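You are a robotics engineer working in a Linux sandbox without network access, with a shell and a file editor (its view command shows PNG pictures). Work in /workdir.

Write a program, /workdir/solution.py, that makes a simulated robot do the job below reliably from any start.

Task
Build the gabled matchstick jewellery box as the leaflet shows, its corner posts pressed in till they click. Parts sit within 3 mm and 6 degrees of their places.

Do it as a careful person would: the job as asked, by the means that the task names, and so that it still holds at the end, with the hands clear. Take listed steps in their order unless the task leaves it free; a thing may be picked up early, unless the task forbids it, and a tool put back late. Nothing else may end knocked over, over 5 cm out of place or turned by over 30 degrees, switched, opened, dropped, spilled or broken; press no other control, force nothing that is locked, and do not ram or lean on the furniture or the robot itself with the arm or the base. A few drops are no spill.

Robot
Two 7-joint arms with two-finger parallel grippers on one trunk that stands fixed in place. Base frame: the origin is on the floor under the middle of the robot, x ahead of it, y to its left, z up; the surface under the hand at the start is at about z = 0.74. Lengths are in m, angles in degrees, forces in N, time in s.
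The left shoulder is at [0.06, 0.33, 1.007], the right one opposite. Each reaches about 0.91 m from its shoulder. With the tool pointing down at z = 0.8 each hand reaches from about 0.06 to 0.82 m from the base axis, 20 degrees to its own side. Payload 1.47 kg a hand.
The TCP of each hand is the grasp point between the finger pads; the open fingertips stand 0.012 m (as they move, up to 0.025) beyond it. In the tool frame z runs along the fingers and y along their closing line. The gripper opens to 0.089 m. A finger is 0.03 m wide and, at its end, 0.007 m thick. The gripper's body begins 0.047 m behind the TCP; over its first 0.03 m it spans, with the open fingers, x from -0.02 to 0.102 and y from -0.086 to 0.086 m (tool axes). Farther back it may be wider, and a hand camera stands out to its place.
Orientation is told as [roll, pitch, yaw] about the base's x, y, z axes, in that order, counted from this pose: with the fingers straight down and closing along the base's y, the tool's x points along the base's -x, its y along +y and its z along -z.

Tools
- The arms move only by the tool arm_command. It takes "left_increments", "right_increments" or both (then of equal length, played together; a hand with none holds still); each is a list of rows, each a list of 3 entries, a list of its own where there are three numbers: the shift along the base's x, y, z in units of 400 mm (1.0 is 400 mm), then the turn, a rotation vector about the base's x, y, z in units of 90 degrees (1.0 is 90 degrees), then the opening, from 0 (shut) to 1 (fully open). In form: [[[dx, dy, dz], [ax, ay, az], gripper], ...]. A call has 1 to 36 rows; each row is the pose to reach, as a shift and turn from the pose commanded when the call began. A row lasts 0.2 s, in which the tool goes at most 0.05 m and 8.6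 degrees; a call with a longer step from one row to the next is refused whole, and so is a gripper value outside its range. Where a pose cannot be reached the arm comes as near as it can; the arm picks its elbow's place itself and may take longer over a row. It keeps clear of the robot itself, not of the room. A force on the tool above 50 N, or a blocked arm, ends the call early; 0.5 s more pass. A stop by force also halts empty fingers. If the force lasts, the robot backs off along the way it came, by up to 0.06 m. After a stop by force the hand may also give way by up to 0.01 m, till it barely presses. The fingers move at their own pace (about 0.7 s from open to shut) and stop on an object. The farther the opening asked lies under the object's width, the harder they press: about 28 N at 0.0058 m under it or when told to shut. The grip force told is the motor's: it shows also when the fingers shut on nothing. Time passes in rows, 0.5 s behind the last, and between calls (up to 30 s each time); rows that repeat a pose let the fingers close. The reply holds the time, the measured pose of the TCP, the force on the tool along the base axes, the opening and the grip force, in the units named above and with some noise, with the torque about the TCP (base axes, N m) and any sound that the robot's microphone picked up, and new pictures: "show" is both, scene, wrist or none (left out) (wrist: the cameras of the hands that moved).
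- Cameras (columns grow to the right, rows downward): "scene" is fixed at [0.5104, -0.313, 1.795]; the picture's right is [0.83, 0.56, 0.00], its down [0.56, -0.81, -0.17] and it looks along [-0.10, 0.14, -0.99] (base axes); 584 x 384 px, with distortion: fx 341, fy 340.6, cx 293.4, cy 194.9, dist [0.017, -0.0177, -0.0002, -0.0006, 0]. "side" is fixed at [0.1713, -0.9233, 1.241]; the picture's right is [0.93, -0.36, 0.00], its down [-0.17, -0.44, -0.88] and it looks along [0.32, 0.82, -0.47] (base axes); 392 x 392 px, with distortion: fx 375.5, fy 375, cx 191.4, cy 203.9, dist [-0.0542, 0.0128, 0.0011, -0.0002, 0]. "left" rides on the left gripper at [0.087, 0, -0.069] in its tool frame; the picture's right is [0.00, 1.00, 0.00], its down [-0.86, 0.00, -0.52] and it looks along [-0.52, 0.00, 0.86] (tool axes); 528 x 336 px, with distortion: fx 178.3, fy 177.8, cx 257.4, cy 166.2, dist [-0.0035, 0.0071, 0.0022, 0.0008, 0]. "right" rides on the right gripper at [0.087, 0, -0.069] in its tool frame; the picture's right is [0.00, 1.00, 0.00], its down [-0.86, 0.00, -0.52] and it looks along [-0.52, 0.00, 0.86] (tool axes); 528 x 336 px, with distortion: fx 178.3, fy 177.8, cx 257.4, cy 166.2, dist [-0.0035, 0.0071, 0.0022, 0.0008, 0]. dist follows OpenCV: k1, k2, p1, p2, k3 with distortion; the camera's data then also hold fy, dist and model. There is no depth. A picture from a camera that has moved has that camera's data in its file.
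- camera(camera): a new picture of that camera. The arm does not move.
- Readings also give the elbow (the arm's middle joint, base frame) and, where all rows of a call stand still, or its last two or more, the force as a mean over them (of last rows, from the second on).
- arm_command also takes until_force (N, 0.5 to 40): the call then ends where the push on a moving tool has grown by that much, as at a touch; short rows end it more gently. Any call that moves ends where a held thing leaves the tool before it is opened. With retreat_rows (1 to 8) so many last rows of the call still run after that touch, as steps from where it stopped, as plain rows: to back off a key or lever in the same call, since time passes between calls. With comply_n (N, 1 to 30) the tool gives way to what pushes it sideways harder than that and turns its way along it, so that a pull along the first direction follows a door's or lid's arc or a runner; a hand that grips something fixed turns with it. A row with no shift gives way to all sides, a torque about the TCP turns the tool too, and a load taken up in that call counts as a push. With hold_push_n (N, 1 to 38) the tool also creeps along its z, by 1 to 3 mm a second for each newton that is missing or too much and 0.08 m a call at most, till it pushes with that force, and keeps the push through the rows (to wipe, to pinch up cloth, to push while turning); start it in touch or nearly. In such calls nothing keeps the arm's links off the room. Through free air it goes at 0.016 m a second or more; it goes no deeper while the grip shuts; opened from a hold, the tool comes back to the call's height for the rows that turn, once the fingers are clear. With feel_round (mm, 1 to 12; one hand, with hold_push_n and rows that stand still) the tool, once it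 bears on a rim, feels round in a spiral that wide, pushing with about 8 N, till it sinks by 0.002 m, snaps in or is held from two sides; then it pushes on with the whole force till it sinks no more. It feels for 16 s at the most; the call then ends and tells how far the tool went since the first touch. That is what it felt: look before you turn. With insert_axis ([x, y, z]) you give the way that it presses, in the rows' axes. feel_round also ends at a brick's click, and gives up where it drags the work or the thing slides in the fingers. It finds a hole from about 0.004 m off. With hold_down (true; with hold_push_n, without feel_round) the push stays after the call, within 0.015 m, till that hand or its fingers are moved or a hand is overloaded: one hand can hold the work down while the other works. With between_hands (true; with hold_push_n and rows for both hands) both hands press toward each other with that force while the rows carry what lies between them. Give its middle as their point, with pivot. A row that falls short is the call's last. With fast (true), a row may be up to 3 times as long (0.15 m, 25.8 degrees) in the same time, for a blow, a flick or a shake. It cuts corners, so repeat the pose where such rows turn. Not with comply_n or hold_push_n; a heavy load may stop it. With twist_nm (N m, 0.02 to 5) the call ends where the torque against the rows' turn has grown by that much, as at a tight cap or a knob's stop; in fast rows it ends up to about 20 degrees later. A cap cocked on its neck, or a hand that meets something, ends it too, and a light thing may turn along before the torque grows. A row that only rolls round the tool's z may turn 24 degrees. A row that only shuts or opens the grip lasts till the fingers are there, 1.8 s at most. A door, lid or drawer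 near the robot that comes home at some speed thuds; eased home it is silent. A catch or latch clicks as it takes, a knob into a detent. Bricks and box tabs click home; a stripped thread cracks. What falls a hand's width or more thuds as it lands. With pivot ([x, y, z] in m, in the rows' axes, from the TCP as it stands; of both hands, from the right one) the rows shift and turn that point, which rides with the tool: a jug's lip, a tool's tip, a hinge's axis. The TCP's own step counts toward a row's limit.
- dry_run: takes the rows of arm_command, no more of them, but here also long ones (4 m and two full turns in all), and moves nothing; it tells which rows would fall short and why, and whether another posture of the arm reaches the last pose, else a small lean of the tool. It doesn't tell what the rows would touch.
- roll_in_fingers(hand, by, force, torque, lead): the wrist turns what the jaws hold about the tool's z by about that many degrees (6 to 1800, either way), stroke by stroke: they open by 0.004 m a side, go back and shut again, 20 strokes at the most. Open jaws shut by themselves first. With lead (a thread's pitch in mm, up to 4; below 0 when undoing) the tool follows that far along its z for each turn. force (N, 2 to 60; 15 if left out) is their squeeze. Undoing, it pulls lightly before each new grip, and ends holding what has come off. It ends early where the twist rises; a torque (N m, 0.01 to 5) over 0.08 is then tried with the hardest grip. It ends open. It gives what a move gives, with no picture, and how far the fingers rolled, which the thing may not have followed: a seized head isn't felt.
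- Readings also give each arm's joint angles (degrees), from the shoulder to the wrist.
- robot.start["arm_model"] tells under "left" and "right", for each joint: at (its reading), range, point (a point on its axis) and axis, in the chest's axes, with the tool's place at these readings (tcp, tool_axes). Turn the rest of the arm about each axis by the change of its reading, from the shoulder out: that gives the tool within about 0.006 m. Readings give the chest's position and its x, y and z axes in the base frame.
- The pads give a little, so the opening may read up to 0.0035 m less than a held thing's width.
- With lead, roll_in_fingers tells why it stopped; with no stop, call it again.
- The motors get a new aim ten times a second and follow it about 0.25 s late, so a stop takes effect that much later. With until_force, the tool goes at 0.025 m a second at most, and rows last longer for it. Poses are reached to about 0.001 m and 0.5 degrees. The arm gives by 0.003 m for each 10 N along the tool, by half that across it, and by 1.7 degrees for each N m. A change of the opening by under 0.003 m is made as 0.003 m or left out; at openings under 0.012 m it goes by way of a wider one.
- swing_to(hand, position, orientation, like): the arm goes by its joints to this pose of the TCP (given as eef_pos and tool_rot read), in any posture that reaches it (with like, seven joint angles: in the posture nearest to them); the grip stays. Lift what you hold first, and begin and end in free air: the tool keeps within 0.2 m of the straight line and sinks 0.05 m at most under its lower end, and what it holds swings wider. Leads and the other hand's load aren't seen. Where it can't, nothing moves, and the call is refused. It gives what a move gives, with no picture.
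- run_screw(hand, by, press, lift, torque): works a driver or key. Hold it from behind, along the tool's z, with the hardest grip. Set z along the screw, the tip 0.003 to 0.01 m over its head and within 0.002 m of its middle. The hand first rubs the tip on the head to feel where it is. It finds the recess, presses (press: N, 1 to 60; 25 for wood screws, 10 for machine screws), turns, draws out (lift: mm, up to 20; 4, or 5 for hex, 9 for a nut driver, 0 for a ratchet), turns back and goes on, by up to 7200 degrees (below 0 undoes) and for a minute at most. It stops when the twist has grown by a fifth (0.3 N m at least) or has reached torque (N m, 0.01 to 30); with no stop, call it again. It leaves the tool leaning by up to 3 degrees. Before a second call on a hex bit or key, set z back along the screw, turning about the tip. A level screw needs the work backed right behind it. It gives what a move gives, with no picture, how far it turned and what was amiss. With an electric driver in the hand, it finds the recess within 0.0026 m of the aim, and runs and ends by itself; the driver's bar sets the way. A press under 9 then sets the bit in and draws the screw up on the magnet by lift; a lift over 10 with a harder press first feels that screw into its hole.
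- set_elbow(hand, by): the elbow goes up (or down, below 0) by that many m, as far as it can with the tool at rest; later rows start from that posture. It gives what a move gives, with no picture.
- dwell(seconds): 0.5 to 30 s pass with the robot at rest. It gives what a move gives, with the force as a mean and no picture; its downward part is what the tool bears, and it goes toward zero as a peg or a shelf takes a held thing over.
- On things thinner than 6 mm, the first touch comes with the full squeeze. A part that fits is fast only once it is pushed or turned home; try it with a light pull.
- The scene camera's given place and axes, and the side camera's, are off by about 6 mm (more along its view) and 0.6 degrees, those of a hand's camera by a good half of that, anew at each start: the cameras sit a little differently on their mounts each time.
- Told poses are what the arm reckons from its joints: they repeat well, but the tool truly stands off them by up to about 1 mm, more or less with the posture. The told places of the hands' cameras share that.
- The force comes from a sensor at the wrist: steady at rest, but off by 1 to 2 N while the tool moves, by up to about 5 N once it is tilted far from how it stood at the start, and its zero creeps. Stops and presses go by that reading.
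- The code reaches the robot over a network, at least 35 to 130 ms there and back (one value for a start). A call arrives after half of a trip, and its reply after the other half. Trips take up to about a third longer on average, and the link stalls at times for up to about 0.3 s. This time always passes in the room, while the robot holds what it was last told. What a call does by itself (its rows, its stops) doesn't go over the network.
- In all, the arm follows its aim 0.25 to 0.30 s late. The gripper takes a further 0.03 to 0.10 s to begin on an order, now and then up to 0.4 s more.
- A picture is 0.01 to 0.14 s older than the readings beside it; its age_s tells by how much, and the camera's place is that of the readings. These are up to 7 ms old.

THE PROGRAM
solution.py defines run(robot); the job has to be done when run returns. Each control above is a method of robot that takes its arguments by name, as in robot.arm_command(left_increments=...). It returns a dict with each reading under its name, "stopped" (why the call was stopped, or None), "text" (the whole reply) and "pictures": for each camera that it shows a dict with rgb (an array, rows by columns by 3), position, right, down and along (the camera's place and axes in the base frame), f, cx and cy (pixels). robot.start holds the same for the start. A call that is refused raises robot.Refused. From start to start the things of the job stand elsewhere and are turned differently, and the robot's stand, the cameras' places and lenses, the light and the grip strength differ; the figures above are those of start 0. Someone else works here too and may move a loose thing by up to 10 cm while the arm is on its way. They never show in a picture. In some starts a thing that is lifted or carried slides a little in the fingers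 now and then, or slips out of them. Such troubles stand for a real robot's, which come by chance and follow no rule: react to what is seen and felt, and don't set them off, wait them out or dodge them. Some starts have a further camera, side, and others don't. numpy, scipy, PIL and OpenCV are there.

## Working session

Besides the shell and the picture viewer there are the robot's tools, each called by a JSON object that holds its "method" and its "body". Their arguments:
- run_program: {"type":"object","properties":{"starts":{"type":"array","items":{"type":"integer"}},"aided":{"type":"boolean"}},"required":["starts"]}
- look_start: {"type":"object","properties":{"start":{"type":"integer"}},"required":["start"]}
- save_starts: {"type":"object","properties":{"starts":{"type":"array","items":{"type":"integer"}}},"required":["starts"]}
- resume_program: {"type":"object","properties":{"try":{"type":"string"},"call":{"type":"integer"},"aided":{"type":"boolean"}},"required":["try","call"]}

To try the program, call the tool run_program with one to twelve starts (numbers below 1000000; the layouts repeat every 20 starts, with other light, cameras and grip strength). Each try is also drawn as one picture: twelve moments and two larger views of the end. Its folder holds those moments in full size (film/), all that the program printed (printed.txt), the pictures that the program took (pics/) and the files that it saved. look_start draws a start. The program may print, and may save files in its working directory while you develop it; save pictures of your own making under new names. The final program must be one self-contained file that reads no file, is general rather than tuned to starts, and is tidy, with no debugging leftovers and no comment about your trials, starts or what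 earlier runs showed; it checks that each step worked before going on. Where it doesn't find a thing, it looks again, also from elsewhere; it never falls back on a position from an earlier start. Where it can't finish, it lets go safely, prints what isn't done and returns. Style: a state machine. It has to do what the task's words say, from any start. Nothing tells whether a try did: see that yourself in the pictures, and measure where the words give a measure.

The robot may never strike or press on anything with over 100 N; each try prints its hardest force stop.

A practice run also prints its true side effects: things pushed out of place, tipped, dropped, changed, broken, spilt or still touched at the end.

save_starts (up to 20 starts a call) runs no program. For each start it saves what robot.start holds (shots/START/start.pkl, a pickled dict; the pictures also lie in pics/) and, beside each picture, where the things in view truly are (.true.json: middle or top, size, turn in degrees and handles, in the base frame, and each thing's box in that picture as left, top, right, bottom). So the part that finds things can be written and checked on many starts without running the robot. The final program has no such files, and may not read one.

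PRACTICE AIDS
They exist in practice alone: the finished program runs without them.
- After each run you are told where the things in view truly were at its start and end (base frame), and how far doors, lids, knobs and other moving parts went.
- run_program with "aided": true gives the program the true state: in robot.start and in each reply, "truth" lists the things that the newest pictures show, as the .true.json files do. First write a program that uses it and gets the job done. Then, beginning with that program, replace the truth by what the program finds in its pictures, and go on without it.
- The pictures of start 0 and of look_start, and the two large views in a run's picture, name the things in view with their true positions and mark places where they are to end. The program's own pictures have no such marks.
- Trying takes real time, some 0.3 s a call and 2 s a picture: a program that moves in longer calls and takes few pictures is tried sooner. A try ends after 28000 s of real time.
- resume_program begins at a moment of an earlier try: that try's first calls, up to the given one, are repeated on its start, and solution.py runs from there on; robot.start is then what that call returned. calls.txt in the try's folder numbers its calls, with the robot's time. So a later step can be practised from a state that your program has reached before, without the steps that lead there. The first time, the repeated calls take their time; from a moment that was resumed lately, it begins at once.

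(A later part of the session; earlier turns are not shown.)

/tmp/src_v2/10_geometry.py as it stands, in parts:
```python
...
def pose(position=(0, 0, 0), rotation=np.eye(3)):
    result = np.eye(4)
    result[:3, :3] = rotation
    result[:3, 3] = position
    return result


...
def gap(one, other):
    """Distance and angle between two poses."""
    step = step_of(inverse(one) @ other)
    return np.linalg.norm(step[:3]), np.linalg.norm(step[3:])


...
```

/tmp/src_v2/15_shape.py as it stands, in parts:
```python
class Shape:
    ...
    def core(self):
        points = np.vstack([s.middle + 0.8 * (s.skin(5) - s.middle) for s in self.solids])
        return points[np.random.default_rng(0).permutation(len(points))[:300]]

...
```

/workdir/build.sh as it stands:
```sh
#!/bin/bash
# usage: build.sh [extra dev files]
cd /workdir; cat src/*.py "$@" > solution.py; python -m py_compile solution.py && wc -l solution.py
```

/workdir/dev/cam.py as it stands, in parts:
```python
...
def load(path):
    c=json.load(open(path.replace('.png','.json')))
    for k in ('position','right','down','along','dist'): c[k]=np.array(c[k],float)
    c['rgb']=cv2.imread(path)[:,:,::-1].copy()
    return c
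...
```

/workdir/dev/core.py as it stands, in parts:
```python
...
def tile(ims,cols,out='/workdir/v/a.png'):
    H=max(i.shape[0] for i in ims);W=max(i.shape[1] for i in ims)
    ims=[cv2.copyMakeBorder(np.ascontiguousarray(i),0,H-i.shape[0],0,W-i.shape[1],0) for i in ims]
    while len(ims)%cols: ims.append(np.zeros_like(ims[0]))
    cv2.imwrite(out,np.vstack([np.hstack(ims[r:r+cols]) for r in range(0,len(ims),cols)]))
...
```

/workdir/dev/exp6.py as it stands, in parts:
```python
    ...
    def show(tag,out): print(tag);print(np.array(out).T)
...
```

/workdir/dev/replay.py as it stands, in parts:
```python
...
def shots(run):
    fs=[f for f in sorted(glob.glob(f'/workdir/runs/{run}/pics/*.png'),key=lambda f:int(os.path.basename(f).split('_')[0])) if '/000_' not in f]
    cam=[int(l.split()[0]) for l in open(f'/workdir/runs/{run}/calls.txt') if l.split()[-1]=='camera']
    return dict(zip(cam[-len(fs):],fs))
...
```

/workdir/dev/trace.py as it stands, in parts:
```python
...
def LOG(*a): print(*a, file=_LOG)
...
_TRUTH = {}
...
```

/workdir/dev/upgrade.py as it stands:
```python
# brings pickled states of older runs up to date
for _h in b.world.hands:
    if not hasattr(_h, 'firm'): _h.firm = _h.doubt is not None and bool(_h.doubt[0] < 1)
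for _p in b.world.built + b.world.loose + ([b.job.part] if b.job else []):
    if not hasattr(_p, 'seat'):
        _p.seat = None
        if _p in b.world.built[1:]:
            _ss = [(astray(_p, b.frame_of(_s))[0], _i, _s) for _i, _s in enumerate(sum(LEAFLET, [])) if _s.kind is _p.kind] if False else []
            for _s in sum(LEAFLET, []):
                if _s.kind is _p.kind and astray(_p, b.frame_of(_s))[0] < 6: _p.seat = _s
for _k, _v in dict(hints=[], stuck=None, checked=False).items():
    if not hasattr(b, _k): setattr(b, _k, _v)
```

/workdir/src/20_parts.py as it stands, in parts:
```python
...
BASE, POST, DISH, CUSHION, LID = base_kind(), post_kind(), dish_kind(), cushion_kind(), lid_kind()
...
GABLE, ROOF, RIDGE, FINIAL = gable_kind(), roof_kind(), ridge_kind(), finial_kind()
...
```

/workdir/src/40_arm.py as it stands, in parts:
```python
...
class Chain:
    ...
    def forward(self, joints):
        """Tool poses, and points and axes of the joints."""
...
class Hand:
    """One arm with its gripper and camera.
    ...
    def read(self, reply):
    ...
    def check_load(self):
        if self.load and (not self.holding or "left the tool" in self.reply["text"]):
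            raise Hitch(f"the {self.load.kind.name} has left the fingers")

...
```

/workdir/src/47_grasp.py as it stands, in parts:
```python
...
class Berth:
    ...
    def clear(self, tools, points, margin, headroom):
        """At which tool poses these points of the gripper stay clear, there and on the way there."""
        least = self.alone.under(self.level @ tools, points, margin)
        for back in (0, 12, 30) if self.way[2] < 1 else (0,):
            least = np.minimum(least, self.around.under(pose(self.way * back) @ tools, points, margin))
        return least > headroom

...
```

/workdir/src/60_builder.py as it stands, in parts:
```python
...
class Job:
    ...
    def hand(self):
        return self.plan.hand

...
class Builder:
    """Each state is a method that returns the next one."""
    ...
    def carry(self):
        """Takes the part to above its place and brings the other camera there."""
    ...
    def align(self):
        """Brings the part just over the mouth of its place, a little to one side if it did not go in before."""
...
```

```bash
cd /workdir && for r in runs/01[89]_* runs/020_*; do echo "== $r  $(grep -c ' grasp' $r/log.txt) grasps"; grep -B2 "has left the fingers" $r/log.txt | cut -c1-150; done; sed -n 425,450p runs/020_start1/calls.txt
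```

```text
== runs/018_start0  4 grasps
== runs/018_start5  10 grasps
== runs/018_start7  2 grasps
== runs/018_start9  12 grasps
== runs/019_start0  17 grasps
== runs/019_start5  8 grasps
#383 936s grasp 
#386 946s carry 
    HITCH the long wall has left the fingers
== runs/019_start7  21 grasps
#281 743s carry 
      #283 swing_to stopped (right hand): the held thing left the tool; the commanded pose []
    HITCH the dish has left the fingers
--
#510 1260s carry 
      #511 arm_command stopped in row 1 (right hand): the held thing left the tool; the comma []
    HITCH the end wall has left the fingers
== runs/019_start9  20 grasps
#878 1911s carry 
      #880 swing_to stopped (right hand): the held thing left the tool; the commanded pose []
    HITCH the finial has left the fingers
== runs/020_start1  19 grasps
#444 1069s carry 
      #446 swing_to stopped (left hand): the held thing left the tool; the commanded pose  []
    HITCH the end wall has left the fingers
--
#681 1620s carry 
      #682 arm_command stopped in row 4 (left hand): the held thing left the tool; the comman []
    HITCH the roof panel has left the fingers
== runs/020_start13  17 grasps
== runs/020_start15  20 grasps
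== runs/020_start2  17 grasps
425 620.6 s arm_command
426 622.0 s arm_command
427 626.1 s arm_command
428 627.5 s arm_command
429 628.9 s arm_command
430 629.9 s arm_command
431 631.5 s arm_command
432 633.5 s arm_command
433 634.5 s dwell
434 634.6 s camera
435 634.7 s camera
436 643.4 s swing_to
437 645.8 s swing_to
438 648.1 s swing_to
439 649.6 s arm_command
440 650.7 s dwell
441 650.8 s camera
442 654.2 s arm_command
443 655.8 s arm_command
444 658.0 s arm_command
445 659.4 s arm_command
446 661.1 s swing_to
447 662.1 s dwell
448 663.2 s dwell
449 664.5 s arm_command
450 666.6 s arm_command
```

```bash
cd /workdir && cat > dev/drops.py <<'EOF'
# dev only: lets parts fall early in the carry, to exercise the recovery
import zlib, resource
DROP_RATE = 0.35
MOST_HITCHES, MOST_SURVEYS = 60, 14
_RNG = np.random.default_rng(zlib.crc32(os.getcwd().encode()))
_ARM = {}
_carry0, _glide0, _swing0 = Builder.carry, Hand.glide, Hand.swing
def _let_fall(hand, toward):
    _ARM.clear()
    step = toward[:3, 3] - hand.aim[:3, 3]
    step = step * min(1, 25 / max(np.linalg.norm(step), 1))
    LOG('    INJECT drop of', hand.load.kind.name, 'at', carry(hand.seen @ hand.in_hand, hand.load.kind.middle).round(0), 'moving', step.round(0))
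    load, hand.load = hand.load, None
    _glide0(hand, pose(step) @ hand.aim, opening=min(hand.load_width + 14, 89), stride=13, rest=1)
    _glide0(hand, opening=0, rest=1)
    hand.load = load
    hand.check_load()
    LOG('    (still held)')
def _glide(self, *goals, **k):
    if _ARM.get('hand') is self and self.load and goals:
        far = gap(self.aim, goals[-1])[0]
        if far > _ARM['left']:
            _glide0(self, pose((goals[-1][:3, 3] - self.aim[:3, 3]) * _ARM['left'] / far) @ self.aim)
            _let_fall(self, goals[-1])
        elif _ARM: _ARM['left'] -= far
    return _glide0(self, *goals, **k)
def _swing(self, goal, joints):
    if _ARM.get('hand') is self and self.load:
        far = gap(self.aim, goal)[0]
        if far > _ARM['left']:
            q = self.joints + (joints - self.joints) * _ARM['left'] / far
            nxt = self.chain.forward(q + (joints - self.joints) * 0.1)[0][0]
            _swing0(self, self.chain.forward(q)[0][0], q)
            _let_fall(self, nxt)
        elif _ARM: _ARM['left'] -= far
    return _swing0(self, goal, joints)
def _carry(self):
    j = self.job
    if not hasattr(j, 'diced'):
        j.diced = True
        n = _TRUTH.setdefault('drops', {}).get(j.part.kind, 0)
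        if _RNG.random() < DROP_RATE / (1 + n):
            _TRUTH['drops'][j.part.kind] = n + 1
            _ARM.update(hand=j.hand, left=_RNG.exponential(90) + 3)
    try: return _carry0(self)
    finally:
        _ARM.clear(); LOG('      rss', resource.getrusage(resource.RUSAGE_SELF).ru_maxrss // 1024) if j.part.kind in (LID, FINIAL) else None
_carry.__name__ = 'carry'
Builder.carry, Hand.glide, Hand.swing = _carry, _glide, _swing
EOF
./build.sh dev/trace.py dev/drops.py
(for i in $(seq 1 200); do free -m | awk '/Mem/{print $3}'; sleep 20; done > /tmp/mem.txt 2>&1 &)
```

```text
2528 solution.py
```

{"method": "run_program", "body": {"starts": [3,4,6,11,19], "aided": true}}

```text
start 3: the program ran to its end; ended at 1759 s after 1122 calls; force stops 0; side effects: none; picture: runs/021_start3/film.png
truly, at the start (base frame, m): ring cushion middle [0.385, -0.393, 0.76], turned -175.0 degrees; earring dish middle [0.345, -0.197, 0.763], turned -156.0 degrees; earring dish middle [0.349, -0.267, 0.763], turned -73.0 degrees; long wall middle [0.627, 0.295, 0.788], turned -90.0 degrees; long wall middle [0.58, 0.295, 0.788], turned -90.0 degrees; end wall middle [0.533, 0.35, 0.788], turned -90.0 degrees; end wall middle [0.533, 0.24, 0.788], turned -90.0 degrees; lid board middle [0.393, 0.001, 0.769], turned 102.0 degrees; gable end middle [0.432, 0.3, 0.778], turned -90.0 degrees; gable end middle [0.484, 0.3, 0.778], turned 90.0 degrees; roof panel middle [0.487, -0.2, 0.762], turned -90.0 degrees; roof panel middle [0.613, -0.193, 0.762], turned -110.0 degrees; ridge middle [0.608, -0.346, 0.769], turned 160.0 degrees; finial middle [0.454, -0.297, 0.762], turned -76.0 degrees; finial middle [0.423, -0.152, 0.762], turned -82.0 degrees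; corner post middle [0.373, 0.395, 0.794], turned -90.0 degrees
truly, at the end (base frame, m): ring cushion middle [0.569, 0.024, 0.769], turned -90.0 degrees; earring dish middle [0.569, 0.072, 0.769], turned -90.0 degrees; earring dish middle [0.569, -0.023, 0.769], turned -90.0 degrees; long wall middle [0.611, 0.025, 0.804], turned -90.0 degrees; long wall middle [0.526, 0.025, 0.804], turned 90.0 degrees; end wall middle [0.569, 0.104, 0.804], turned -180.0 degrees; end wall middle [0.569, -0.056, 0.804], turned -180.0 degrees; lid board middle [0.568, 0.025, 0.857], turned 90.0 degrees; gable end middle [0.569, 0.099, 0.874], turned -180.0 degrees; gable end middle [0.568, -0.049, 0.874], turned -1.0 degrees; roof panel middle [0.606, 0.024, 0.877], turned 90.0 degrees; roof panel middle [0.531, 0.025, 0.877], turned -90.0 degrees; ridge middle [0.568, 0.025, 0.905], turned -90.0 degrees; finial middle [0.567, -0.034, 0.923], turned 160.0 degrees; finial middle [0.568, 0.083, 0.923], turned -52.0 degrees; corner post middle [0.526, -0.055, 0.8], turned 180.0 degrees
Hitch: the post has left the fingers.
Hitch: the cushion has left the fingers.
Hitch: the dish has left the fingers.
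Hitch: the end wall has left the fingers.
Hitch: the board is not where it was.
END #1122 2586s hitches 5 left 0

start 4: the program ran to its end; ended at 1613 s after 901 calls; force stops 0; side effects: none; picture: runs/021_start4/film.png
truly, at the start (base frame, m): ring cushion middle [0.382, -0.083, 0.763], turned -90.0 degrees; earring dish middle [0.383, -0.349, 0.758], turned -89.0 degrees; earring dish middle [0.378, -0.252, 0.763], turned 2.0 degrees; long wall middle [0.627, 0.345, 0.788], turned -90.0 degrees; long wall middle [0.58, 0.345, 0.788], turned -90.0 degrees; end wall middle [0.533, 0.4, 0.788], turned -90.0 degrees; end wall middle [0.533, 0.29, 0.788], turned -90.0 degrees; lid board middle [0.384, 0.099, 0.769], turned 88.0 degrees; gable end middle [0.432, 0.35, 0.778], turned -90.0 degrees; gable end middle [0.484, 0.35, 0.778], turned 90.0 degrees; roof panel middle [0.483, -0.14, 0.762], turned 83.0 degrees; roof panel middle [0.599, -0.15, 0.762], turned 90.0 degrees; ridge middle [0.59, -0.275, 0.769], turned 20.0 degrees; finial middle [0.308, -0.284, 0.747], turned 82.0 degrees; finial middle [0.436, -0.333, 0.762], turned 136.0 degrees; corner post middle [0.373, 0.445, 0.794], turned -90.0 degrees
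truly, at the end (base frame, m): ring cushion middle [0.569, 0.074, 0.769], turned -90.0 degrees; earring dish middle [0.569, 0.027, 0.769], turned -90.0 degrees; earring dish middle [0.569, 0.121, 0.769], turned 90.0 degrees; long wall middle [0.611, 0.075, 0.804], turned -90.0 degrees; long wall middle [0.526, 0.074, 0.804], turned 90.0 degrees; end wall middle [0.528, 0.236, 0.765], turned 0.0 degrees; end wall middle [0.476, 0.262, 0.765], turned -110.0 degrees; lid board middle [0.384, 0.099, 0.769], turned 88.0 degrees; gable end middle [0.432, 0.35, 0.778], turned -90.0 degrees; gable end middle [0.487, 0.35, 0.778], turned 90.0 degrees; roof panel middle [0.483, -0.14, 0.762], turned 83.0 degrees; roof panel middle [0.599, -0.15, 0.762], turned 90.0 degrees; ridge middle [0.59, -0.275, 0.769], turned 20.0 degrees; finial middle [0.308, -0.284, 0.747], turned 82.0 degrees; finial middle [0.436, -0.333, 0.762], turned 136.0 degrees; corner post middle [0.611, 0.155, 0.8], turned -90.0 degrees
Hitch: the post has left the fingers.
Hitch: the post has left the fingers.
Hitch: the dish has left the fingers.
Hitch: the end wall has left the fingers.
Hitch: the end wall has left the fingers.
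Not done: end wall, end wall, lid, gable, gable, roof panel, roof panel, ridge, finial, finial
END #901 2267s hitches 5 left 10

start 6: the program ran to its end; ended at 2081 s after 1187 calls; force stops 0; side effects: house dish0 on the floor; picture: runs/021_start6/film.png
truly, at the start (base frame, m): ring cushion middle [0.314, -0.244, 0.763], turned -88.0 degrees; earring dish middle [0.274, -0.309, 0.758], turned 1.0 degrees; earring dish middle [0.304, -0.392, 0.763], turned -121.0 degrees; long wall middle [0.577, 0.195, 0.788], turned -90.0 degrees; long wall middle [0.53, 0.195, 0.788], turned -90.0 degrees; end wall middle [0.483, 0.25, 0.788], turned -90.0 degrees; end wall middle [0.483, 0.14, 0.788], turned -90.0 degrees; lid board middle [0.362, -0.075, 0.769], turned -90.0 degrees; gable end middle [0.382, 0.2, 0.778], turned -90.0 degrees; gable end middle [0.434, 0.2, 0.778], turned 90.0 degrees; roof panel middle [0.437, -0.3, 0.762], turned -90.0 degrees; roof panel middle [0.561, -0.309, 0.762], turned 107.0 degrees; ridge middle [0.512, -0.443, 0.769], turned 0.0 degrees; finial middle [0.373, -0.411, 0.762], turned -14.0 degrees; finial middle [0.325, -0.308, 0.762], turned 42.0 degrees; corner post middle [0.323, 0.295, 0.794], turned -90.0 degrees
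truly, at the end (base frame, m): ring cushion middle [0.519, -0.075, 0.769], turned -90.0 degrees; earring dish middle [0.292, 0.035, 0.012], turned -1.0 degrees; earring dish middle [0.519, -0.121, 0.769], turned -90.0 degrees; long wall middle [0.577, 0.195, 0.788], turned -90.0 degrees; long wall middle [0.53, 0.195, 0.788], turned -90.0 degrees; end wall middle [0.483, 0.25, 0.788], turned -90.0 degrees; end wall middle [0.483, 0.14, 0.788], turned -90.0 degrees; lid board middle [0.362, -0.075, 0.769], turned -90.0 degrees; gable end middle [0.382, 0.2, 0.778], turned -90.0 degrees; gable end middle [0.434, 0.2, 0.778], turned 90.0 degrees; roof panel middle [0.437, -0.3, 0.762], turned -90.0 degrees; roof panel middle [0.561, -0.309, 0.762], turned 107.0 degrees; ridge middle [0.512, -0.443, 0.769], turned 0.0 degrees; finial middle [0.373, -0.411, 0.763], turned -14.0 degrees; finial middle [0.325, -0.308, 0.763], turned 42.0 degrees; corner post middle [0.476, 0.006, 0.8], turned 0.0 degrees
Hitch: the post has left the fingers.
Hitch: the post has left the fingers.
Hitch: the post has left the fingers.
Hitch: the post has left the fingers.
Hitch: the dish has left the fingers.
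Hitch: the cushion has left the fingers.
Not done: dish, long wall, long wall, end wall, end wall, lid, gable, gable, roof panel, roof panel, ridge, finial, finial
END #1185 2913s hitches 6 left 13

start 11: the program ran to its end; ended at 3369 s after 2058 calls; force stops 0; side effects: none; picture: runs/021_start11/film.png
truly, at the start (base frame, m): ring cushion middle [0.377, -0.258, 0.76], turned -90.0 degrees; earring dish middle [0.451, -0.314, 0.763], turned -45.0 degrees; earring dish middle [0.39, -0.397, 0.763], turned 150.0 degrees; long wall middle [0.677, 0.195, 0.788], turned -90.0 degrees; long wall middle [0.63, 0.195, 0.788], turned -90.0 degrees; end wall middle [0.583, 0.25, 0.788], turned -90.0 degrees; end wall middle [0.583, 0.14, 0.788], turned -90.0 degrees; lid board middle [0.464, -0.017, 0.769], turned -88.0 degrees; gable end middle [0.482, 0.2, 0.778], turned -90.0 degrees; gable end middle [0.534, 0.2, 0.778], turned 90.0 degrees; roof panel middle [0.537, -0.3, 0.762], turned -90.0 degrees; roof panel middle [0.649, -0.3, 0.762], turned 90.0 degrees; ridge middle [0.612, -0.443, 0.769], turned 0.0 degrees; finial middle [0.422, -0.513, 0.747], turned 8.0 degrees; finial middle [0.504, -0.432, 0.762], turned 125.0 degrees; corner post middle [0.423, 0.295, 0.794], turned -90.0 degrees
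truly, at the end (base frame, m): ring cushion middle [0.62, -0.075, 0.769], turned -90.0 degrees; earring dish middle [0.62, -0.029, 0.769], turned -90.0 degrees; earring dish middle [0.619, -0.122, 0.769], turned -90.0 degrees; long wall middle [0.662, -0.076, 0.804], turned -90.0 degrees; long wall middle [0.577, -0.076, 0.805], turned -90.0 degrees; end wall middle [0.62, 0.005, 0.804], turned -179.0 degrees; end wall middle [0.62, -0.155, 0.804], turned -180.0 degrees; lid board middle [0.618, -0.076, 0.857], turned -90.0 degrees; gable end middle [0.618, -0.002, 0.874], turned -180.0 degrees; gable end middle [0.618, -0.15, 0.874], turned 0.0 degrees; roof panel middle [0.581, -0.077, 0.877], turned -90.0 degrees; roof panel middle [0.655, -0.076, 0.877], turned 90.0 degrees; ridge middle [0.435, 0.075, 0.758], turned 147.0 degrees; finial middle [0.619, -0.134, 0.905], turned 48.0 degrees; finial middle [0.362, -0.052, 0.747], turned -91.0 degrees; corner post middle [0.577, -0.155, 0.8], turned -90.0 degrees
Hitch: the long wall has left the fingers.
Hitch: the long wall has left the fingers.
Hitch: the long wall has left the fingers.
Hitch: the end wall has left the fingers.
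Hitch: the finial has left the fingers.
Hitch: the finial does not sit in its place.
The ridge has left its place.
Hitch: the ridge has left the fingers.
Hitch: the ridge has left the fingers.
Hitch: the fingers did not close on the ridge.
Hitch: the fingers did not close on the ridge.
Hitch: the fingers did not close on the ridge.
Hitch: the fingers did not close on the ridge.
Hitch: the fingers did not close on the ridge.
Hitch: the fingers did not close on the ridge.
Hitch: the fingers did not close on the ridge.
Hitch: the fingers did not close on the ridge.
Hitch: the fingers did not close on the ridge.
Not done: ridge, finial, finial
END #2058 4787s hitches 17 left 3

start 19: the program ran to its end; ended at 1402 s after 850 calls; force stops 0; side effects: none; picture: runs/021_start19/film.png
truly, at the start (base frame, m): ring cushion middle [0.394, -0.119, 0.763], turned -145.0 degrees; earring dish middle [0.398, -0.21, 0.763], turned 119.0 degrees; earring dish middle [0.413, -0.38, 0.763], turned 91.0 degrees; long wall middle [0.677, 0.295, 0.788], turned -90.0 degrees; long wall middle [0.63, 0.295, 0.788], turned -90.0 degrees; end wall middle [0.583, 0.35, 0.788], turned -90.0 degrees; end wall middle [0.583, 0.24, 0.788], turned -90.0 degrees; lid board middle [0.462, 0.025, 0.769], turned -90.0 degrees; gable end middle [0.482, 0.3, 0.778], turned -90.0 degrees; gable end middle [0.534, 0.3, 0.778], turned 90.0 degrees; roof panel middle [0.551, -0.211, 0.762], turned -9.0 degrees; roof panel middle [0.732, -0.265, 0.76], turned -176.0 degrees; ridge middle [0.612, -0.343, 0.769], turned 0.0 degrees; finial middle [0.561, -0.3, 0.762], turned 119.0 degrees; finial middle [0.516, -0.43, 0.747], turned -101.0 degrees; corner post middle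 [0.423, 0.395, 0.794], turned -90.0 degrees
truly, at the end (base frame, m): ring cushion middle [0.62, 0.025, 0.769], turned 90.0 degrees; earring dish middle [0.619, 0.072, 0.769], turned 90.0 degrees; earring dish middle [0.619, -0.023, 0.769], turned 90.0 degrees; long wall middle [0.654, 0.296, 0.789], turned -90.0 degrees; long wall middle [0.627, 0.295, 0.788], turned -90.0 degrees; end wall middle [0.583, 0.35, 0.788], turned -90.0 degrees; end wall middle [0.583, 0.24, 0.788], turned -90.0 degrees; lid board middle [0.462, 0.025, 0.769], turned -90.0 degrees; gable end middle [0.482, 0.3, 0.778], turned -90.0 degrees; gable end middle [0.534, 0.3, 0.778], turned 90.0 degrees; roof panel middle [0.551, -0.211, 0.762], turned -9.0 degrees; roof panel middle [0.732, -0.265, 0.76], turned -176.0 degrees; ridge middle [0.612, -0.343, 0.769], turned 0.0 degrees; finial middle [0.561, -0.3, 0.763], turned 119.0 degrees; finial middle [0.516, -0.43, 0.747], turned -101.0 degrees; corner post middle [0.662, 0.105, 0.8], turned 180.0 degrees
Hitch: the post has left the fingers.
Hitch: the post has left the fingers.
Hitch: the cushion has left the fingers.
Hitch: the long wall has left the fingers.
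Hitch: the fingers did not close on the long wall.
Not done: long wall, long wall, end wall, end wall, lid, gable, gable, roof panel, roof panel, ridge, finial, finial
END #850 1931s hitches 5 left 12
```

```bash
cd /workdir; sort -n /tmp/mem.txt | tail -1; grep -h rss runs/021*/log.txt | tail -3; cat > dev/brief.sh <<'EOF'
#!/bin/bash
# brief.sh RUN [from call] [to call]
awk -v a=${2:-0} -v b=${3:-99999} '/^#/{n=substr($1,2)+0} n>=a && n<=b' /workdir/runs/$1/log.txt | grep -v "^#.* \(grasp\|carry\|release\|verify\|insert\|align.*\) *$" | cut -c1-${W:-200}
EOF
chmod +x dev/brief.sh; grep -h INJECT runs/021*/log.txt; dev/brief.sh 021_start4 560 | grep -v "insert h\|measure"
```

```text
1523
      rss 393
      rss 393
      rss 393
    INJECT drop of long wall at [685.  -3. 905.] moving [ -6. -23.   8.]
    INJECT drop of long wall at [684.  14. 823.] moving [-0. -0. 25.]
    INJECT drop of long wall at [685.  27. 831.] moving [-0.  0. 25.]
    INJECT drop of end wall at [584. 250. 819.] moving [-0.  0. 25.]
    INJECT drop of finial at [ 420. -514.  784.] moving [-0. -0. 20.]
    INJECT drop of post at [424. 239. 823.] moving [ 0. -0. 14.]
    INJECT drop of post at [444. 223. 837.] moving [ 20. -16.  -0.]
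    INJECT drop of cushion at [475. -66. 848.] moving [13.  8.  7.]
    INJECT drop of long wall at [681. 286. 836.] moving [  5. -23.   8.]
    INJECT drop of post at [403. 378. 848.] moving [ 18. -14.   7.]
    INJECT drop of dish at [ 345. -198.  782.] moving [-0.  0. 24.]
    INJECT drop of end wall at [532. 239. 869.] moving [-0.  0. 15.]
    INJECT drop of post at [380. 443. 864.] moving [ 22. -10.   6.]
    INJECT drop of post at [435. 341. 871.] moving [ 16. -19.   1.]
    INJECT drop of dish at [ 436. -197.  833.] moving [15. 17.  7.]
    INJECT drop of end wall at [564. 341. 893.] moving [  9. -23.   4.]
    INJECT drop of end wall at [528. 290. 879.] moving [ 0. -0.  2.]
    INJECT drop of post at [323. 191. 833.] moving [ 0. -0. 25.]
    INJECT drop of post at [346. 174. 860.] moving [ 20. -15.  -1.]
    INJECT drop of post at [323. 243. 846.] moving [-0.  0. 25.]
    INJECT drop of post at [323. 296. 861.] moving [ 0. -0.  0.]
    INJECT drop of dish at [ 276. -304.  815.] moving [22. 10.  6.]
    INJECT drop of cushion at [ 392. -200.  854.] moving [11.  8.  7.]
    verify long wall share 0.96 col 0.00 off [-0.08  0.61 -0.2 ] [-0.03 -0.62  0.04] shift [-0.05 -0.75  0.21] true-seen [-0.2 -1.4 -0.1] tilt 0 039_verify.jpg
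#569 1280s choose 
#569 1287s approach end wall left cost 0.2 lean 0/0 w 5 open 21/21 at [532. 401. 788.] to [569.  -5. 767.]
    pick end wall share 0.49 col 0.95 off [-0.    0.25  0.  ] [0.   0.   0.09] shift [0.04 0.79 0.34] true-seen [ 0.6 -1.1 -0.3] tilt 0 040_pick.jpg
    INJECT drop of end wall at [564. 341. 893.] moving [  9. -23.   4.]
    HITCH the end wall has left the fingers
#583 1324s recover 
#587 1328s inspect 
#600 1352s choose 
#600 1356s approach end wall left cost 4.9 lean 11/10 w 5 open 21/21 at [529. 291. 789.] to [569. 155. 767.]
    pick end wall share 0.79 col 0.96 off [ 0.41 -0.28 -0.19] [-0.47 -1.15  0.1 ] shift [ 0.08 -0.26 -0.37] true-seen [ 0.6 -0.3 -0.7] tilt 6 041_pick.jpg
    INJECT drop of end wall at [528. 290. 879.] moving [ 0. -0.  2.]
    HITCH the end wall has left the fingers
#611 1386s recover 
#615 1390s inspect 
#625 1413s choose 
#625 1424s shove 
    shove left end wall [528.53 236.27 764.91] [10.61 10.61  0.  ] [ 0.45  0.45 -0.77]
#634 1454s inspect 
#646 1474s choose 
#646 1488s shove 
    shove left end wall [528.69 236.18 764.36] [10.61 10.61  0.  ] [ 0.45  0.45 -0.77]
#655 1513s inspect 
#668 1534s choose 
#668 1547s shove 
    shove left end wall [528.61 236.2  764.45] [10.61 10.61  0.  ] [ 0.45  0.45 -0.77]
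#677 1573s inspect 
#690 1593s choose 
#690 1607s shove 
    shove left end wall [528.58 236.2  764.5 ] [10.61 10.61  0.  ] [ 0.45  0.45 -0.77]
#699 1639s inspect 
#712 1664s choose 
#712 1677s shove 
    shove left end wall [528.56 236.31 764.56] [10.61 10.61  0.  ] [ 0.45  0.45 -0.77]
#721 1712s inspect 
#734 1734s choose 
#734 1747s shove 
    shove left end wall [528.6  236.23 764.6 ] [10.61 10.61  0.  ] [ 0.45  0.45 -0.77]
#743 1781s inspect 
#756 1805s choose 
#756 1818s shove 
    shove left end wall [528.67 236.21 764.37] [10.61 10.61  0.  ] [ 0.45  0.45 -0.77]
#765 1851s inspect 
#778 1875s choose 
#778 1888s shove 
    shove left end wall [528.6  236.25 764.46] [10.61 10.61  0.  ] [ 0.45  0.45 -0.77]
#787 1920s inspect 
#800 1944s choose 
#800 1957s shove 
    shove left end wall [528.61 236.19 764.35] [10.61 10.61  0.  ] [ 0.45  0.45 -0.77]
#809 1989s inspect 
#823 2013s choose 
#823 2025s shove 
    shove left end wall [528.68 236.17 764.38] [10.61 10.61  0.  ] [ 0.45  0.45 -0.77]
#832 2058s inspect 
#845 2080s choose 
#845 2092s shove 
    shove left end wall [528.63 236.23 764.47] [10.61 10.61  0.  ] [ 0.45  0.45 -0.77]
#854 2126s inspect 
#867 2148s choose 
#867 2160s shove 
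    shove left end wall [528.58 236.18 764.5 ] [10.61 10.61  0.  ] [ 0.45  0.45 -0.77]
#876 2191s inspect 
#889 2212s choose 
#889 2224s shove 
    shove left end wall [528.67 236.2  764.49] [10.61 10.61  0.  ] [ 0.45  0.45 -0.77]
#898 2261s inspect 
#898 2261s give_up 
#898 2261s finish 
END #901 2267s left ['end wall', 'end wall', 'lid', 'gable', 'gable', 'roof panel', 'roof panel', 'ridge', 'finial', 'finial']
```

```bash
cd /workdir && cat > dev/show.py <<'EOF'
# show.py RUN CALL [CALL...]: the pictures taken up to these calls, with the believed loose parts drawn in
exec(open('/workdir/dev/replay.py').read())
run=sys.argv[1]; sh=shots(run); ims=[]
for a in sys.argv[2:]:
    k=max(k for k in sh if k<=int(a)); print(k,sh[k])
    ims.append(cv2.resize(cv2.imread(sh[k]),None,fx=float(os.environ.get('S',1.5)),fy=float(os.environ.get('S',1.5)),interpolation=cv2.INTER_CUBIC))
tile(ims,2)
EOF
sed -n 612,646p runs/021_start4/calls.txt | tr '\n' ';'; python dev/show.py 021_start4 619 622 625 631
```

```text
612 985.4 s dwell;613 986.5 s dwell;614 987.9 s arm_command;615 989.7 s arm_command;616 991.8 s swing_to;617 993.0 s arm_command;618 994.1 s dwell;619 994.1 s camera;620 995.6 s swing_to;621 996.6 s dwell;622 996.7 s camera;623 998.0 s swing_to;624 999.1 s dwell;625 999.1 s camera;626 1027.8 s swing_to;627 1029.7 s swing_to;628 1030.5 s arm_command;629 1031.6 s dwell;630 1031.7 s camera;631 1034.2 s arm_command;632 1035.9 s arm_command;633 1036.9 s arm_command;634 1038.3 s arm_command;635 1039.7 s arm_command;636 1041.9 s swing_to;637 1044.0 s swing_to;638 1045.1 s dwell;639 1045.2 s camera;640 1046.4 s swing_to;641 1047.5 s dwell;642 1047.6 s camera;643 1049.7 s swing_to;644 1051.3 s arm_command;645 1052.4 s dwell;646 1052.4 s camera;619 /workdir/runs/021_start4/pics/671_left.png
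622 /workdir/runs/021_start4/pics/674_left.png
625 /workdir/runs/021_start4/pics/677_left.png
630 /workdir/runs/021_start4/pics/683_left.png
```

View /workdir/v/a.png

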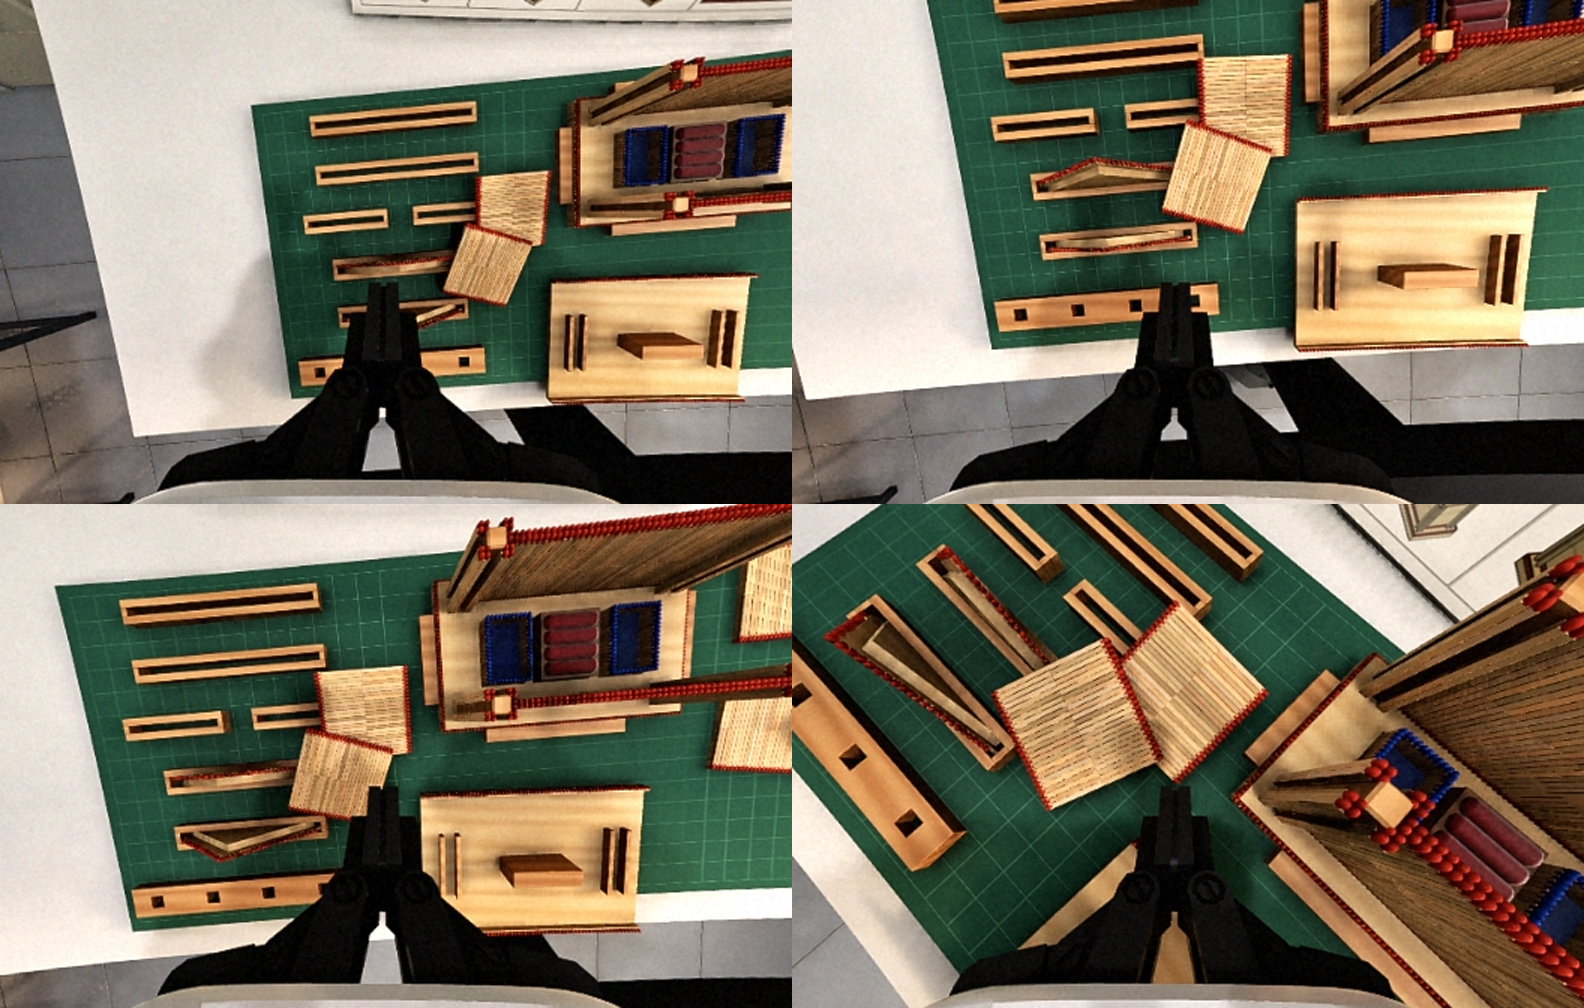

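```bash
cd /workdir && dev/brief.sh 021_start19 480 | grep -v "insert h\|measure" | head -70; python dev/show.py 021_start19 545 560 600 850
```

```text
    INJECT drop of long wall at [681. 286. 836.] moving [  5. -23.   8.]
    HITCH the long wall has left the fingers
#485 1082s recover 
#489 1086s inspect 
#505 1119s survey 
#555 1202s choose 
#555 1202s inspect 
#566 1232s choose 
#566 1234s approach long wall left cost 6.2 lean 5/0 w 5 open 21/21 at [623. 293. 801.] to [577.  25. 767.]
    pick long wall share 0.83 col 0.96 off [0.34 0.32 0.14] [-0.96  0.89  0.22] shift [1.08 1.14 0.41] true-seen [  3.7   2.1 -13.6] tilt 6 034_pick.jpg
    HITCH the fingers did not close on the long wall
#574 1251s recover 
#577 1254s inspect 
#590 1285s choose 
#590 1294s shove 
    shove left long wall [653.98 286.61 790.95] [  0. 225.   0.] [ 0.  0. -1.]
      #597 arm_command stopped in row 7 (left hand): the force on the tool changed by as much []
#599 1323s inspect 
#614 1344s choose 
#614 1349s shove 
    shove left long wall [654.25 296.49 788.49] [  0. 210.   0.] [ 0.  0. -1.]
      #620 arm_command stopped in row 5 (left hand): the force on the tool changed by as much []
#622 1369s inspect 
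#637 1389s choose 
#637 1393s shove 
    shove left long wall [654.52 296.52 789.25] [  0. 210.   0.] [ 0.  0. -1.]
      #643 arm_command stopped in row 5 (left hand): the force on the tool changed by as much []
#645 1413s inspect 
#658 1433s choose 
#658 1437s shove 
    shove left long wall [654.25 296.41 788.82] [  0. 210.   0.] [ 0.  0. -1.]
      #664 arm_command stopped in row 5 (left hand): the force on the tool changed by as much []
#666 1456s inspect 
#680 1476s choose 
#680 1488s shove 
    shove left long wall [656.27 296.32 789.97] [  0. 210.   0.] [ 0.  0. -1.]
      #686 arm_command stopped in row 5 (left hand): the force on the tool changed by as much []
#688 1512s inspect 
#703 1533s choose 
#703 1543s shove 
    shove left long wall [656.09 296.21 789.94] [  0. 210.   0.] [ 0.  0. -1.]
      #709 arm_command stopped in row 5 (left hand): the force on the tool changed by as much []
#711 1565s inspect 
#726 1587s choose 
#726 1597s shove 
    shove left long wall [656.41 296.3  790.48] [  0. 210.   0.] [ 0.  0. -1.]
      #732 arm_command stopped in row 5 (left hand): the force on the tool changed by as much []
#734 1626s inspect 
#749 1651s choose 
#749 1663s shove 
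    shove left long wall [656.13 296.32 790.43] [  0. 210.   0.] [ 0.  0. -1.]
      #755 arm_command stopped in row 5 (left hand): the force on the tool changed by as much []
#757 1692s inspect 
#772 1717s choose 
#772 1727s shove 
    shove left long wall [656.32 296.08 790.64] [  0. 210.   0.] [ 0.  0. -1.]
      #778 arm_command stopped in row 5 (left hand): the force on the tool changed by as much []
#780 1757s inspect 
#795 1784s choose 
#795 1789s shove 
    shove left long wall [654.24 296.08 789.05] [  0. 210.   0.] [ 0.  0. -1.]
      #801 arm_command stopped in row 5 (left hand): the force on the tool changed by as much []
#803 1817s inspect 
#818 1844s choose 
#818 1849s shove 
    shove left long wall [654.46 296.4  789.13] [  0. 210.   0.] [ 0.  0. -1.]
      #824 arm_command stopped in row 5 (left hand): the force on the tool changed by as much []
#826 1873s inspect 
#840 1899s choose 
#840 1904s shove 
544 /workdir/runs/021_start19/pics/593_right.png
560 /workdir/runs/021_start19/pics/609_left.png
595 /workdir/runs/021_start19/pics/646_left.png
844 /workdir/runs/021_start19/pics/902_left.png
```

View /workdir/v/a.png

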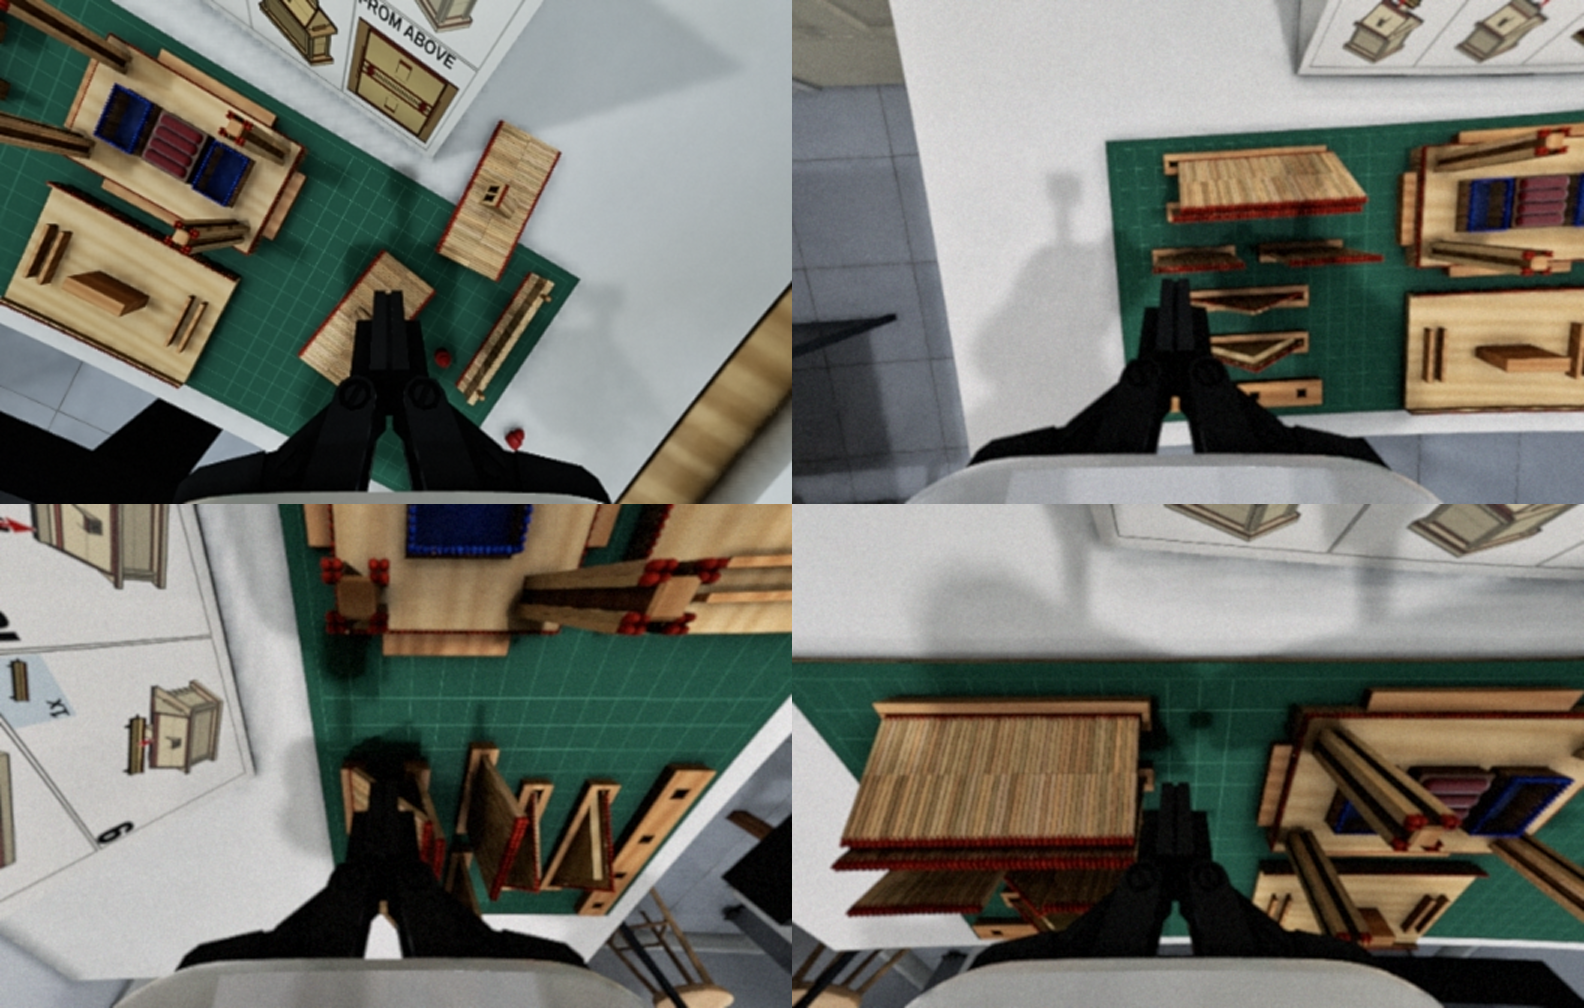

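```bash
cd /workdir && W=190 dev/brief.sh 021_start11 1300 1700 | grep -v "choose\|recover"
```

```text
#1303 3034s survey 
#1351 3140s approach ridge left cost 5.6 lean 14/44 w 23 open 39/41 at [468.  12. 759.] to [618. -77. 887.] RELAY
    pick ridge share 0.67 col 0.90 off [-0.65 -0.83  0.9 ] [-0.18  0.17 -0.14] shift [-0.98 -1.37  0.68] true-seen [ 0.3  2.1 -1.6] tilt 107 091_pick.jpg
#1362 3186s hand_over 
    HITCH the ridge has left the fingers
      #1366 arm_command  ['heard: thud']
#1367 3193s inspect 
#1378 3217s survey 
#1428 3322s approach ridge left cost 5.4 lean 14/44 w 23 open 39/41 at [468.  14. 759.] to [618. -77. 887.] RELAY
    pick ridge share 0.57 col 0.90 off [-0.31  0.58  1.34] [ 0.15 -1.21 -0.32] shift [ 0.53  0.55 -0.39] true-seen [-0.   0.1 -1.9] tilt 107 092_pick.jpg
    HITCH the fingers did not close on the ridge
#1442 3370s inspect 
#1454 3393s survey 
#1504 3493s approach ridge left cost 5.6 lean 13/44 w 23 open 39/41 at [468.  15. 759.] to [618. -77. 887.] RELAY
    pick ridge share 0.72 col 0.91 off [-0.82 -0.14  0.69] [-0.71  0.19 -0.16] shift [-0.52  0.08  0.28] true-seen [ 0.4  0.3 -1.4] tilt 107 093_pick.jpg
    HITCH the fingers did not close on the ridge
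#1518 3538s inspect 
#1531 3562s survey 
#1579 3667s approach ridge right cost 5.3 lean 14/43 w 23 open 39/41 at [468.  14. 759.] to [618. -77. 887.] RELAY
    pick ridge share 0.63 col 0.90 off [-0.02  0.84  1.32] [ 0.06 -0.95 -0.19] shift [-0.32  1.57 -0.24] true-seen [ 0.  -0.1 -1.9] tilt 107 094_pick.jpg
#1588 3708s hand_over 
    HITCH the fingers did not close on the ridge
      #1603 arm_command  ['heard: thud']
#1604 3746s inspect 
#1617 3774s survey 
#1667 3876s approach ridge left cost 4.9 lean 14/56 w 23 open 39/41 at [439.  56. 758.] to [618. -77. 887.] RELAY
    pick ridge share 0.71 col 0.94 off [ 0.51 -0.14  0.5 ] [-0.54  0.38  0.18] shift [ 0.7  -0.87 -0.22] true-seen [-1.2  1.  -1. ] tilt 107 095_pick.jpg
    HITCH the fingers did not close on the ridge
#1681 3921s inspect 
#1692 3941s survey 
```

```bash
cd /workdir && W=190 dev/brief.sh 021_start11 1040 1303 | grep -v "choose\|recover"
```

```text
    insert h 8.87 F [0.4 0.6 0.5] M [-0.06  0.04 -0.01] lat [-0.21 -0.5 ]
    insert h 6.77 F [0.  0.4 0.1] M [-0.07 -0.01 -0.01] lat [-0.01 -0.74]
    insert h 3.37 F [0.  0.6 0.3] M [-0.09  0.   -0.01] lat [-0.09 -0.72]
    insert h 0.37 F [0.2 0.5 0.3] M [-0.07  0.02  0.  ] lat [ 0.24 -0.56]
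    insert h -0.02 F [-0.4  0.3  3.9] M [-0.08  0.05  0.  ] lat [ 0.8  -0.33]
    verify finial share 0.47 col 0.00 off [ 0.36 -0.45  0.17] [-0.53 -2.3  -0.04] shift [-1.69 -1.49 -0.42] true-seen [ 0.4  1.2 -1.2] tilt 0 085_verify.jpg
#1053 2363s approach finial right cost 1.9 lean 10/10 w 16 open 32/32 at [ 420. -497.  752.] to [ 618. -134.  912.]
    pick finial share 0.59 col 0.96 off [-0.29  0.06 -0.  ] [ 0.   -0.    0.42] shift [ 0.87 -1.02 -0.19] true-seen [1.5 1.  0.5] tilt 0 086_pick.jpg
      rss 393
    measure share 0.91 n 21 slide [-0.3  0.8 -1.9 -0.  -0.1 -0. ] off [ 0.47  1.13 27.69] [-0.2   0.49 -0.23] true-seen [-0.6  0.5 -0.6] tilt 0 087_measure.jpg
    measure share 0.73 n 19 slide [-0.1  1.1 -2.  -0.  -0.1 -0. ] off [ 0.18 -0.3  12.79] [ 0.08  0.02 -0.21] true-seen [-0.3  0.1 -0.7] tilt 0 088_measure.jpg
    insert h 8.60 F [ 0.2 -0.2  0.1] M [0.03 0.03 0.01] lat [ 0.02 -0.18]
    insert h 6.70 F [-0.1  0.   0.1] M [-0.01 -0.02  0.01] lat [ 0.01 -0.18]
    insert h 3.49 F [0.  0.  0.2] M [-0.01  0.    0.  ] lat [ 0.15 -0.3 ]
    insert h 1.19 F [-0.3 -0.3  0.2] M [ 0.04 -0.04  0.02] lat [ 0.24 -0.1 ]
    insert h -2.41 F [ 0.2 -0.2  0.1] M [0.01 0.04 0.  ] lat [ 0.13 -0.01]
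    insert h -6.00 F [ 0.2 -0.1  0.1] M [0.01 0.03 0.01] lat [-0.23 -0.2 ]
    verify finial share 0.07 col 0.00 off [-1.09  0.79 10.97] [-0.14  0.04  0.01] shift [0.93 0.63 0.27] true-seen [  1.    0.  -29.9] tilt 0 089_verify.jpg
    HITCH the finial does not sit in its place
#1093 2454s inspect 
#1107 2523s survey 
#1153 2617s shove 
#1153 2622s inspect 
#1166 2678s survey 
#1215 2798s inspect 
#1224 2845s survey 
#1273 2946s approach ridge left cost 9.6 lean 33/68 w 23 open 34/41 at [492. -71. 759.] to [618. -77. 887.] RELAY
    pick ridge share 0.68 col 0.92 off [-0.57 -0.94  0.36] [0.09 0.07 0.  ] shift [ 0.6  -1.52 -0.49] true-seen [ 0.1  1.5 -1.1] tilt 107 090_pick.jpg
#1284 2995s hand_over 
    HITCH the ridge has left the fingers
#1291 3012s inspect 
#1303 3034s survey 
```

```bash
cd /workdir && python - <<'EOF'
exec(open('/workdir/dev/core.py').read())
r='runs/021_start11/'
ims=[cv2.imread(r+f) for f in ('085_verify.jpg','087_measure.jpg','089_verify.jpg')]
tile([cv2.resize(i,None,fx=0.8,fy=0.8) for i in ims],1)
EOF
sed -n 1046,1076p runs/021_start11/calls.txt | tr '\n' ';'; grep -n "^#10[4-9]\|  #10[4-9]" runs/021_start11/log.txt | cut -c1-120
```

```text
1046 1609.6 s arm_command;1047 1610.6 s arm_command;1048 1611.6 s arm_command;1049 1612.8 s arm_command;1050 1614.6 s arm_command;1051 1615.6 s dwell;1052 1615.7 s camera;1053 1615.7 s camera;1054 1621.4 s swing_to;1055 1623.7 s swing_to;1056 1624.9 s arm_command;1057 1627.8 s swing_to;1058 1630.6 s swing_to;1059 1631.4 s arm_command;1060 1632.5 s dwell;1061 1632.5 s camera;1062 1635.2 s arm_command;1063 1636.6 s arm_command;1064 1638.0 s arm_command;1065 1639.0 s arm_command;1066 1641.6 s swing_to;1067 1643.2 s arm_command;1068 1645.8 s swing_to;1069 1648.5 s swing_to;1070 1649.5 s arm_command;1071 1650.6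 s dwell;1072 1650.6 s camera;1073 1650.7 s camera;1074 1653.1 s arm_command;1075 1654.9 s arm_command;1076 1656.1 s arm_command;27:#104 283s grasp 
28:#107 293s carry 
401:#1041 2330s insert 
407:#1046 2347s release 
408:#1050 2358s verify 
410:#1053 2362s choose 
411:#1053 2363s approach finial right cost 1.9 lean 10/10 w 16 open 32/32 at [ 420. -497.  752.] to [ 618. -134.  912.]
413:#1061 2381s grasp 
414:#1064 2388s carry 
416:#1070 2412s align watchers 2
419:#1079 2428s insert 
426:#1085 2442s release 
427:#1087 2446s verify 
430:#1090 2449s recover 
431:#1093 2454s inspect 
```

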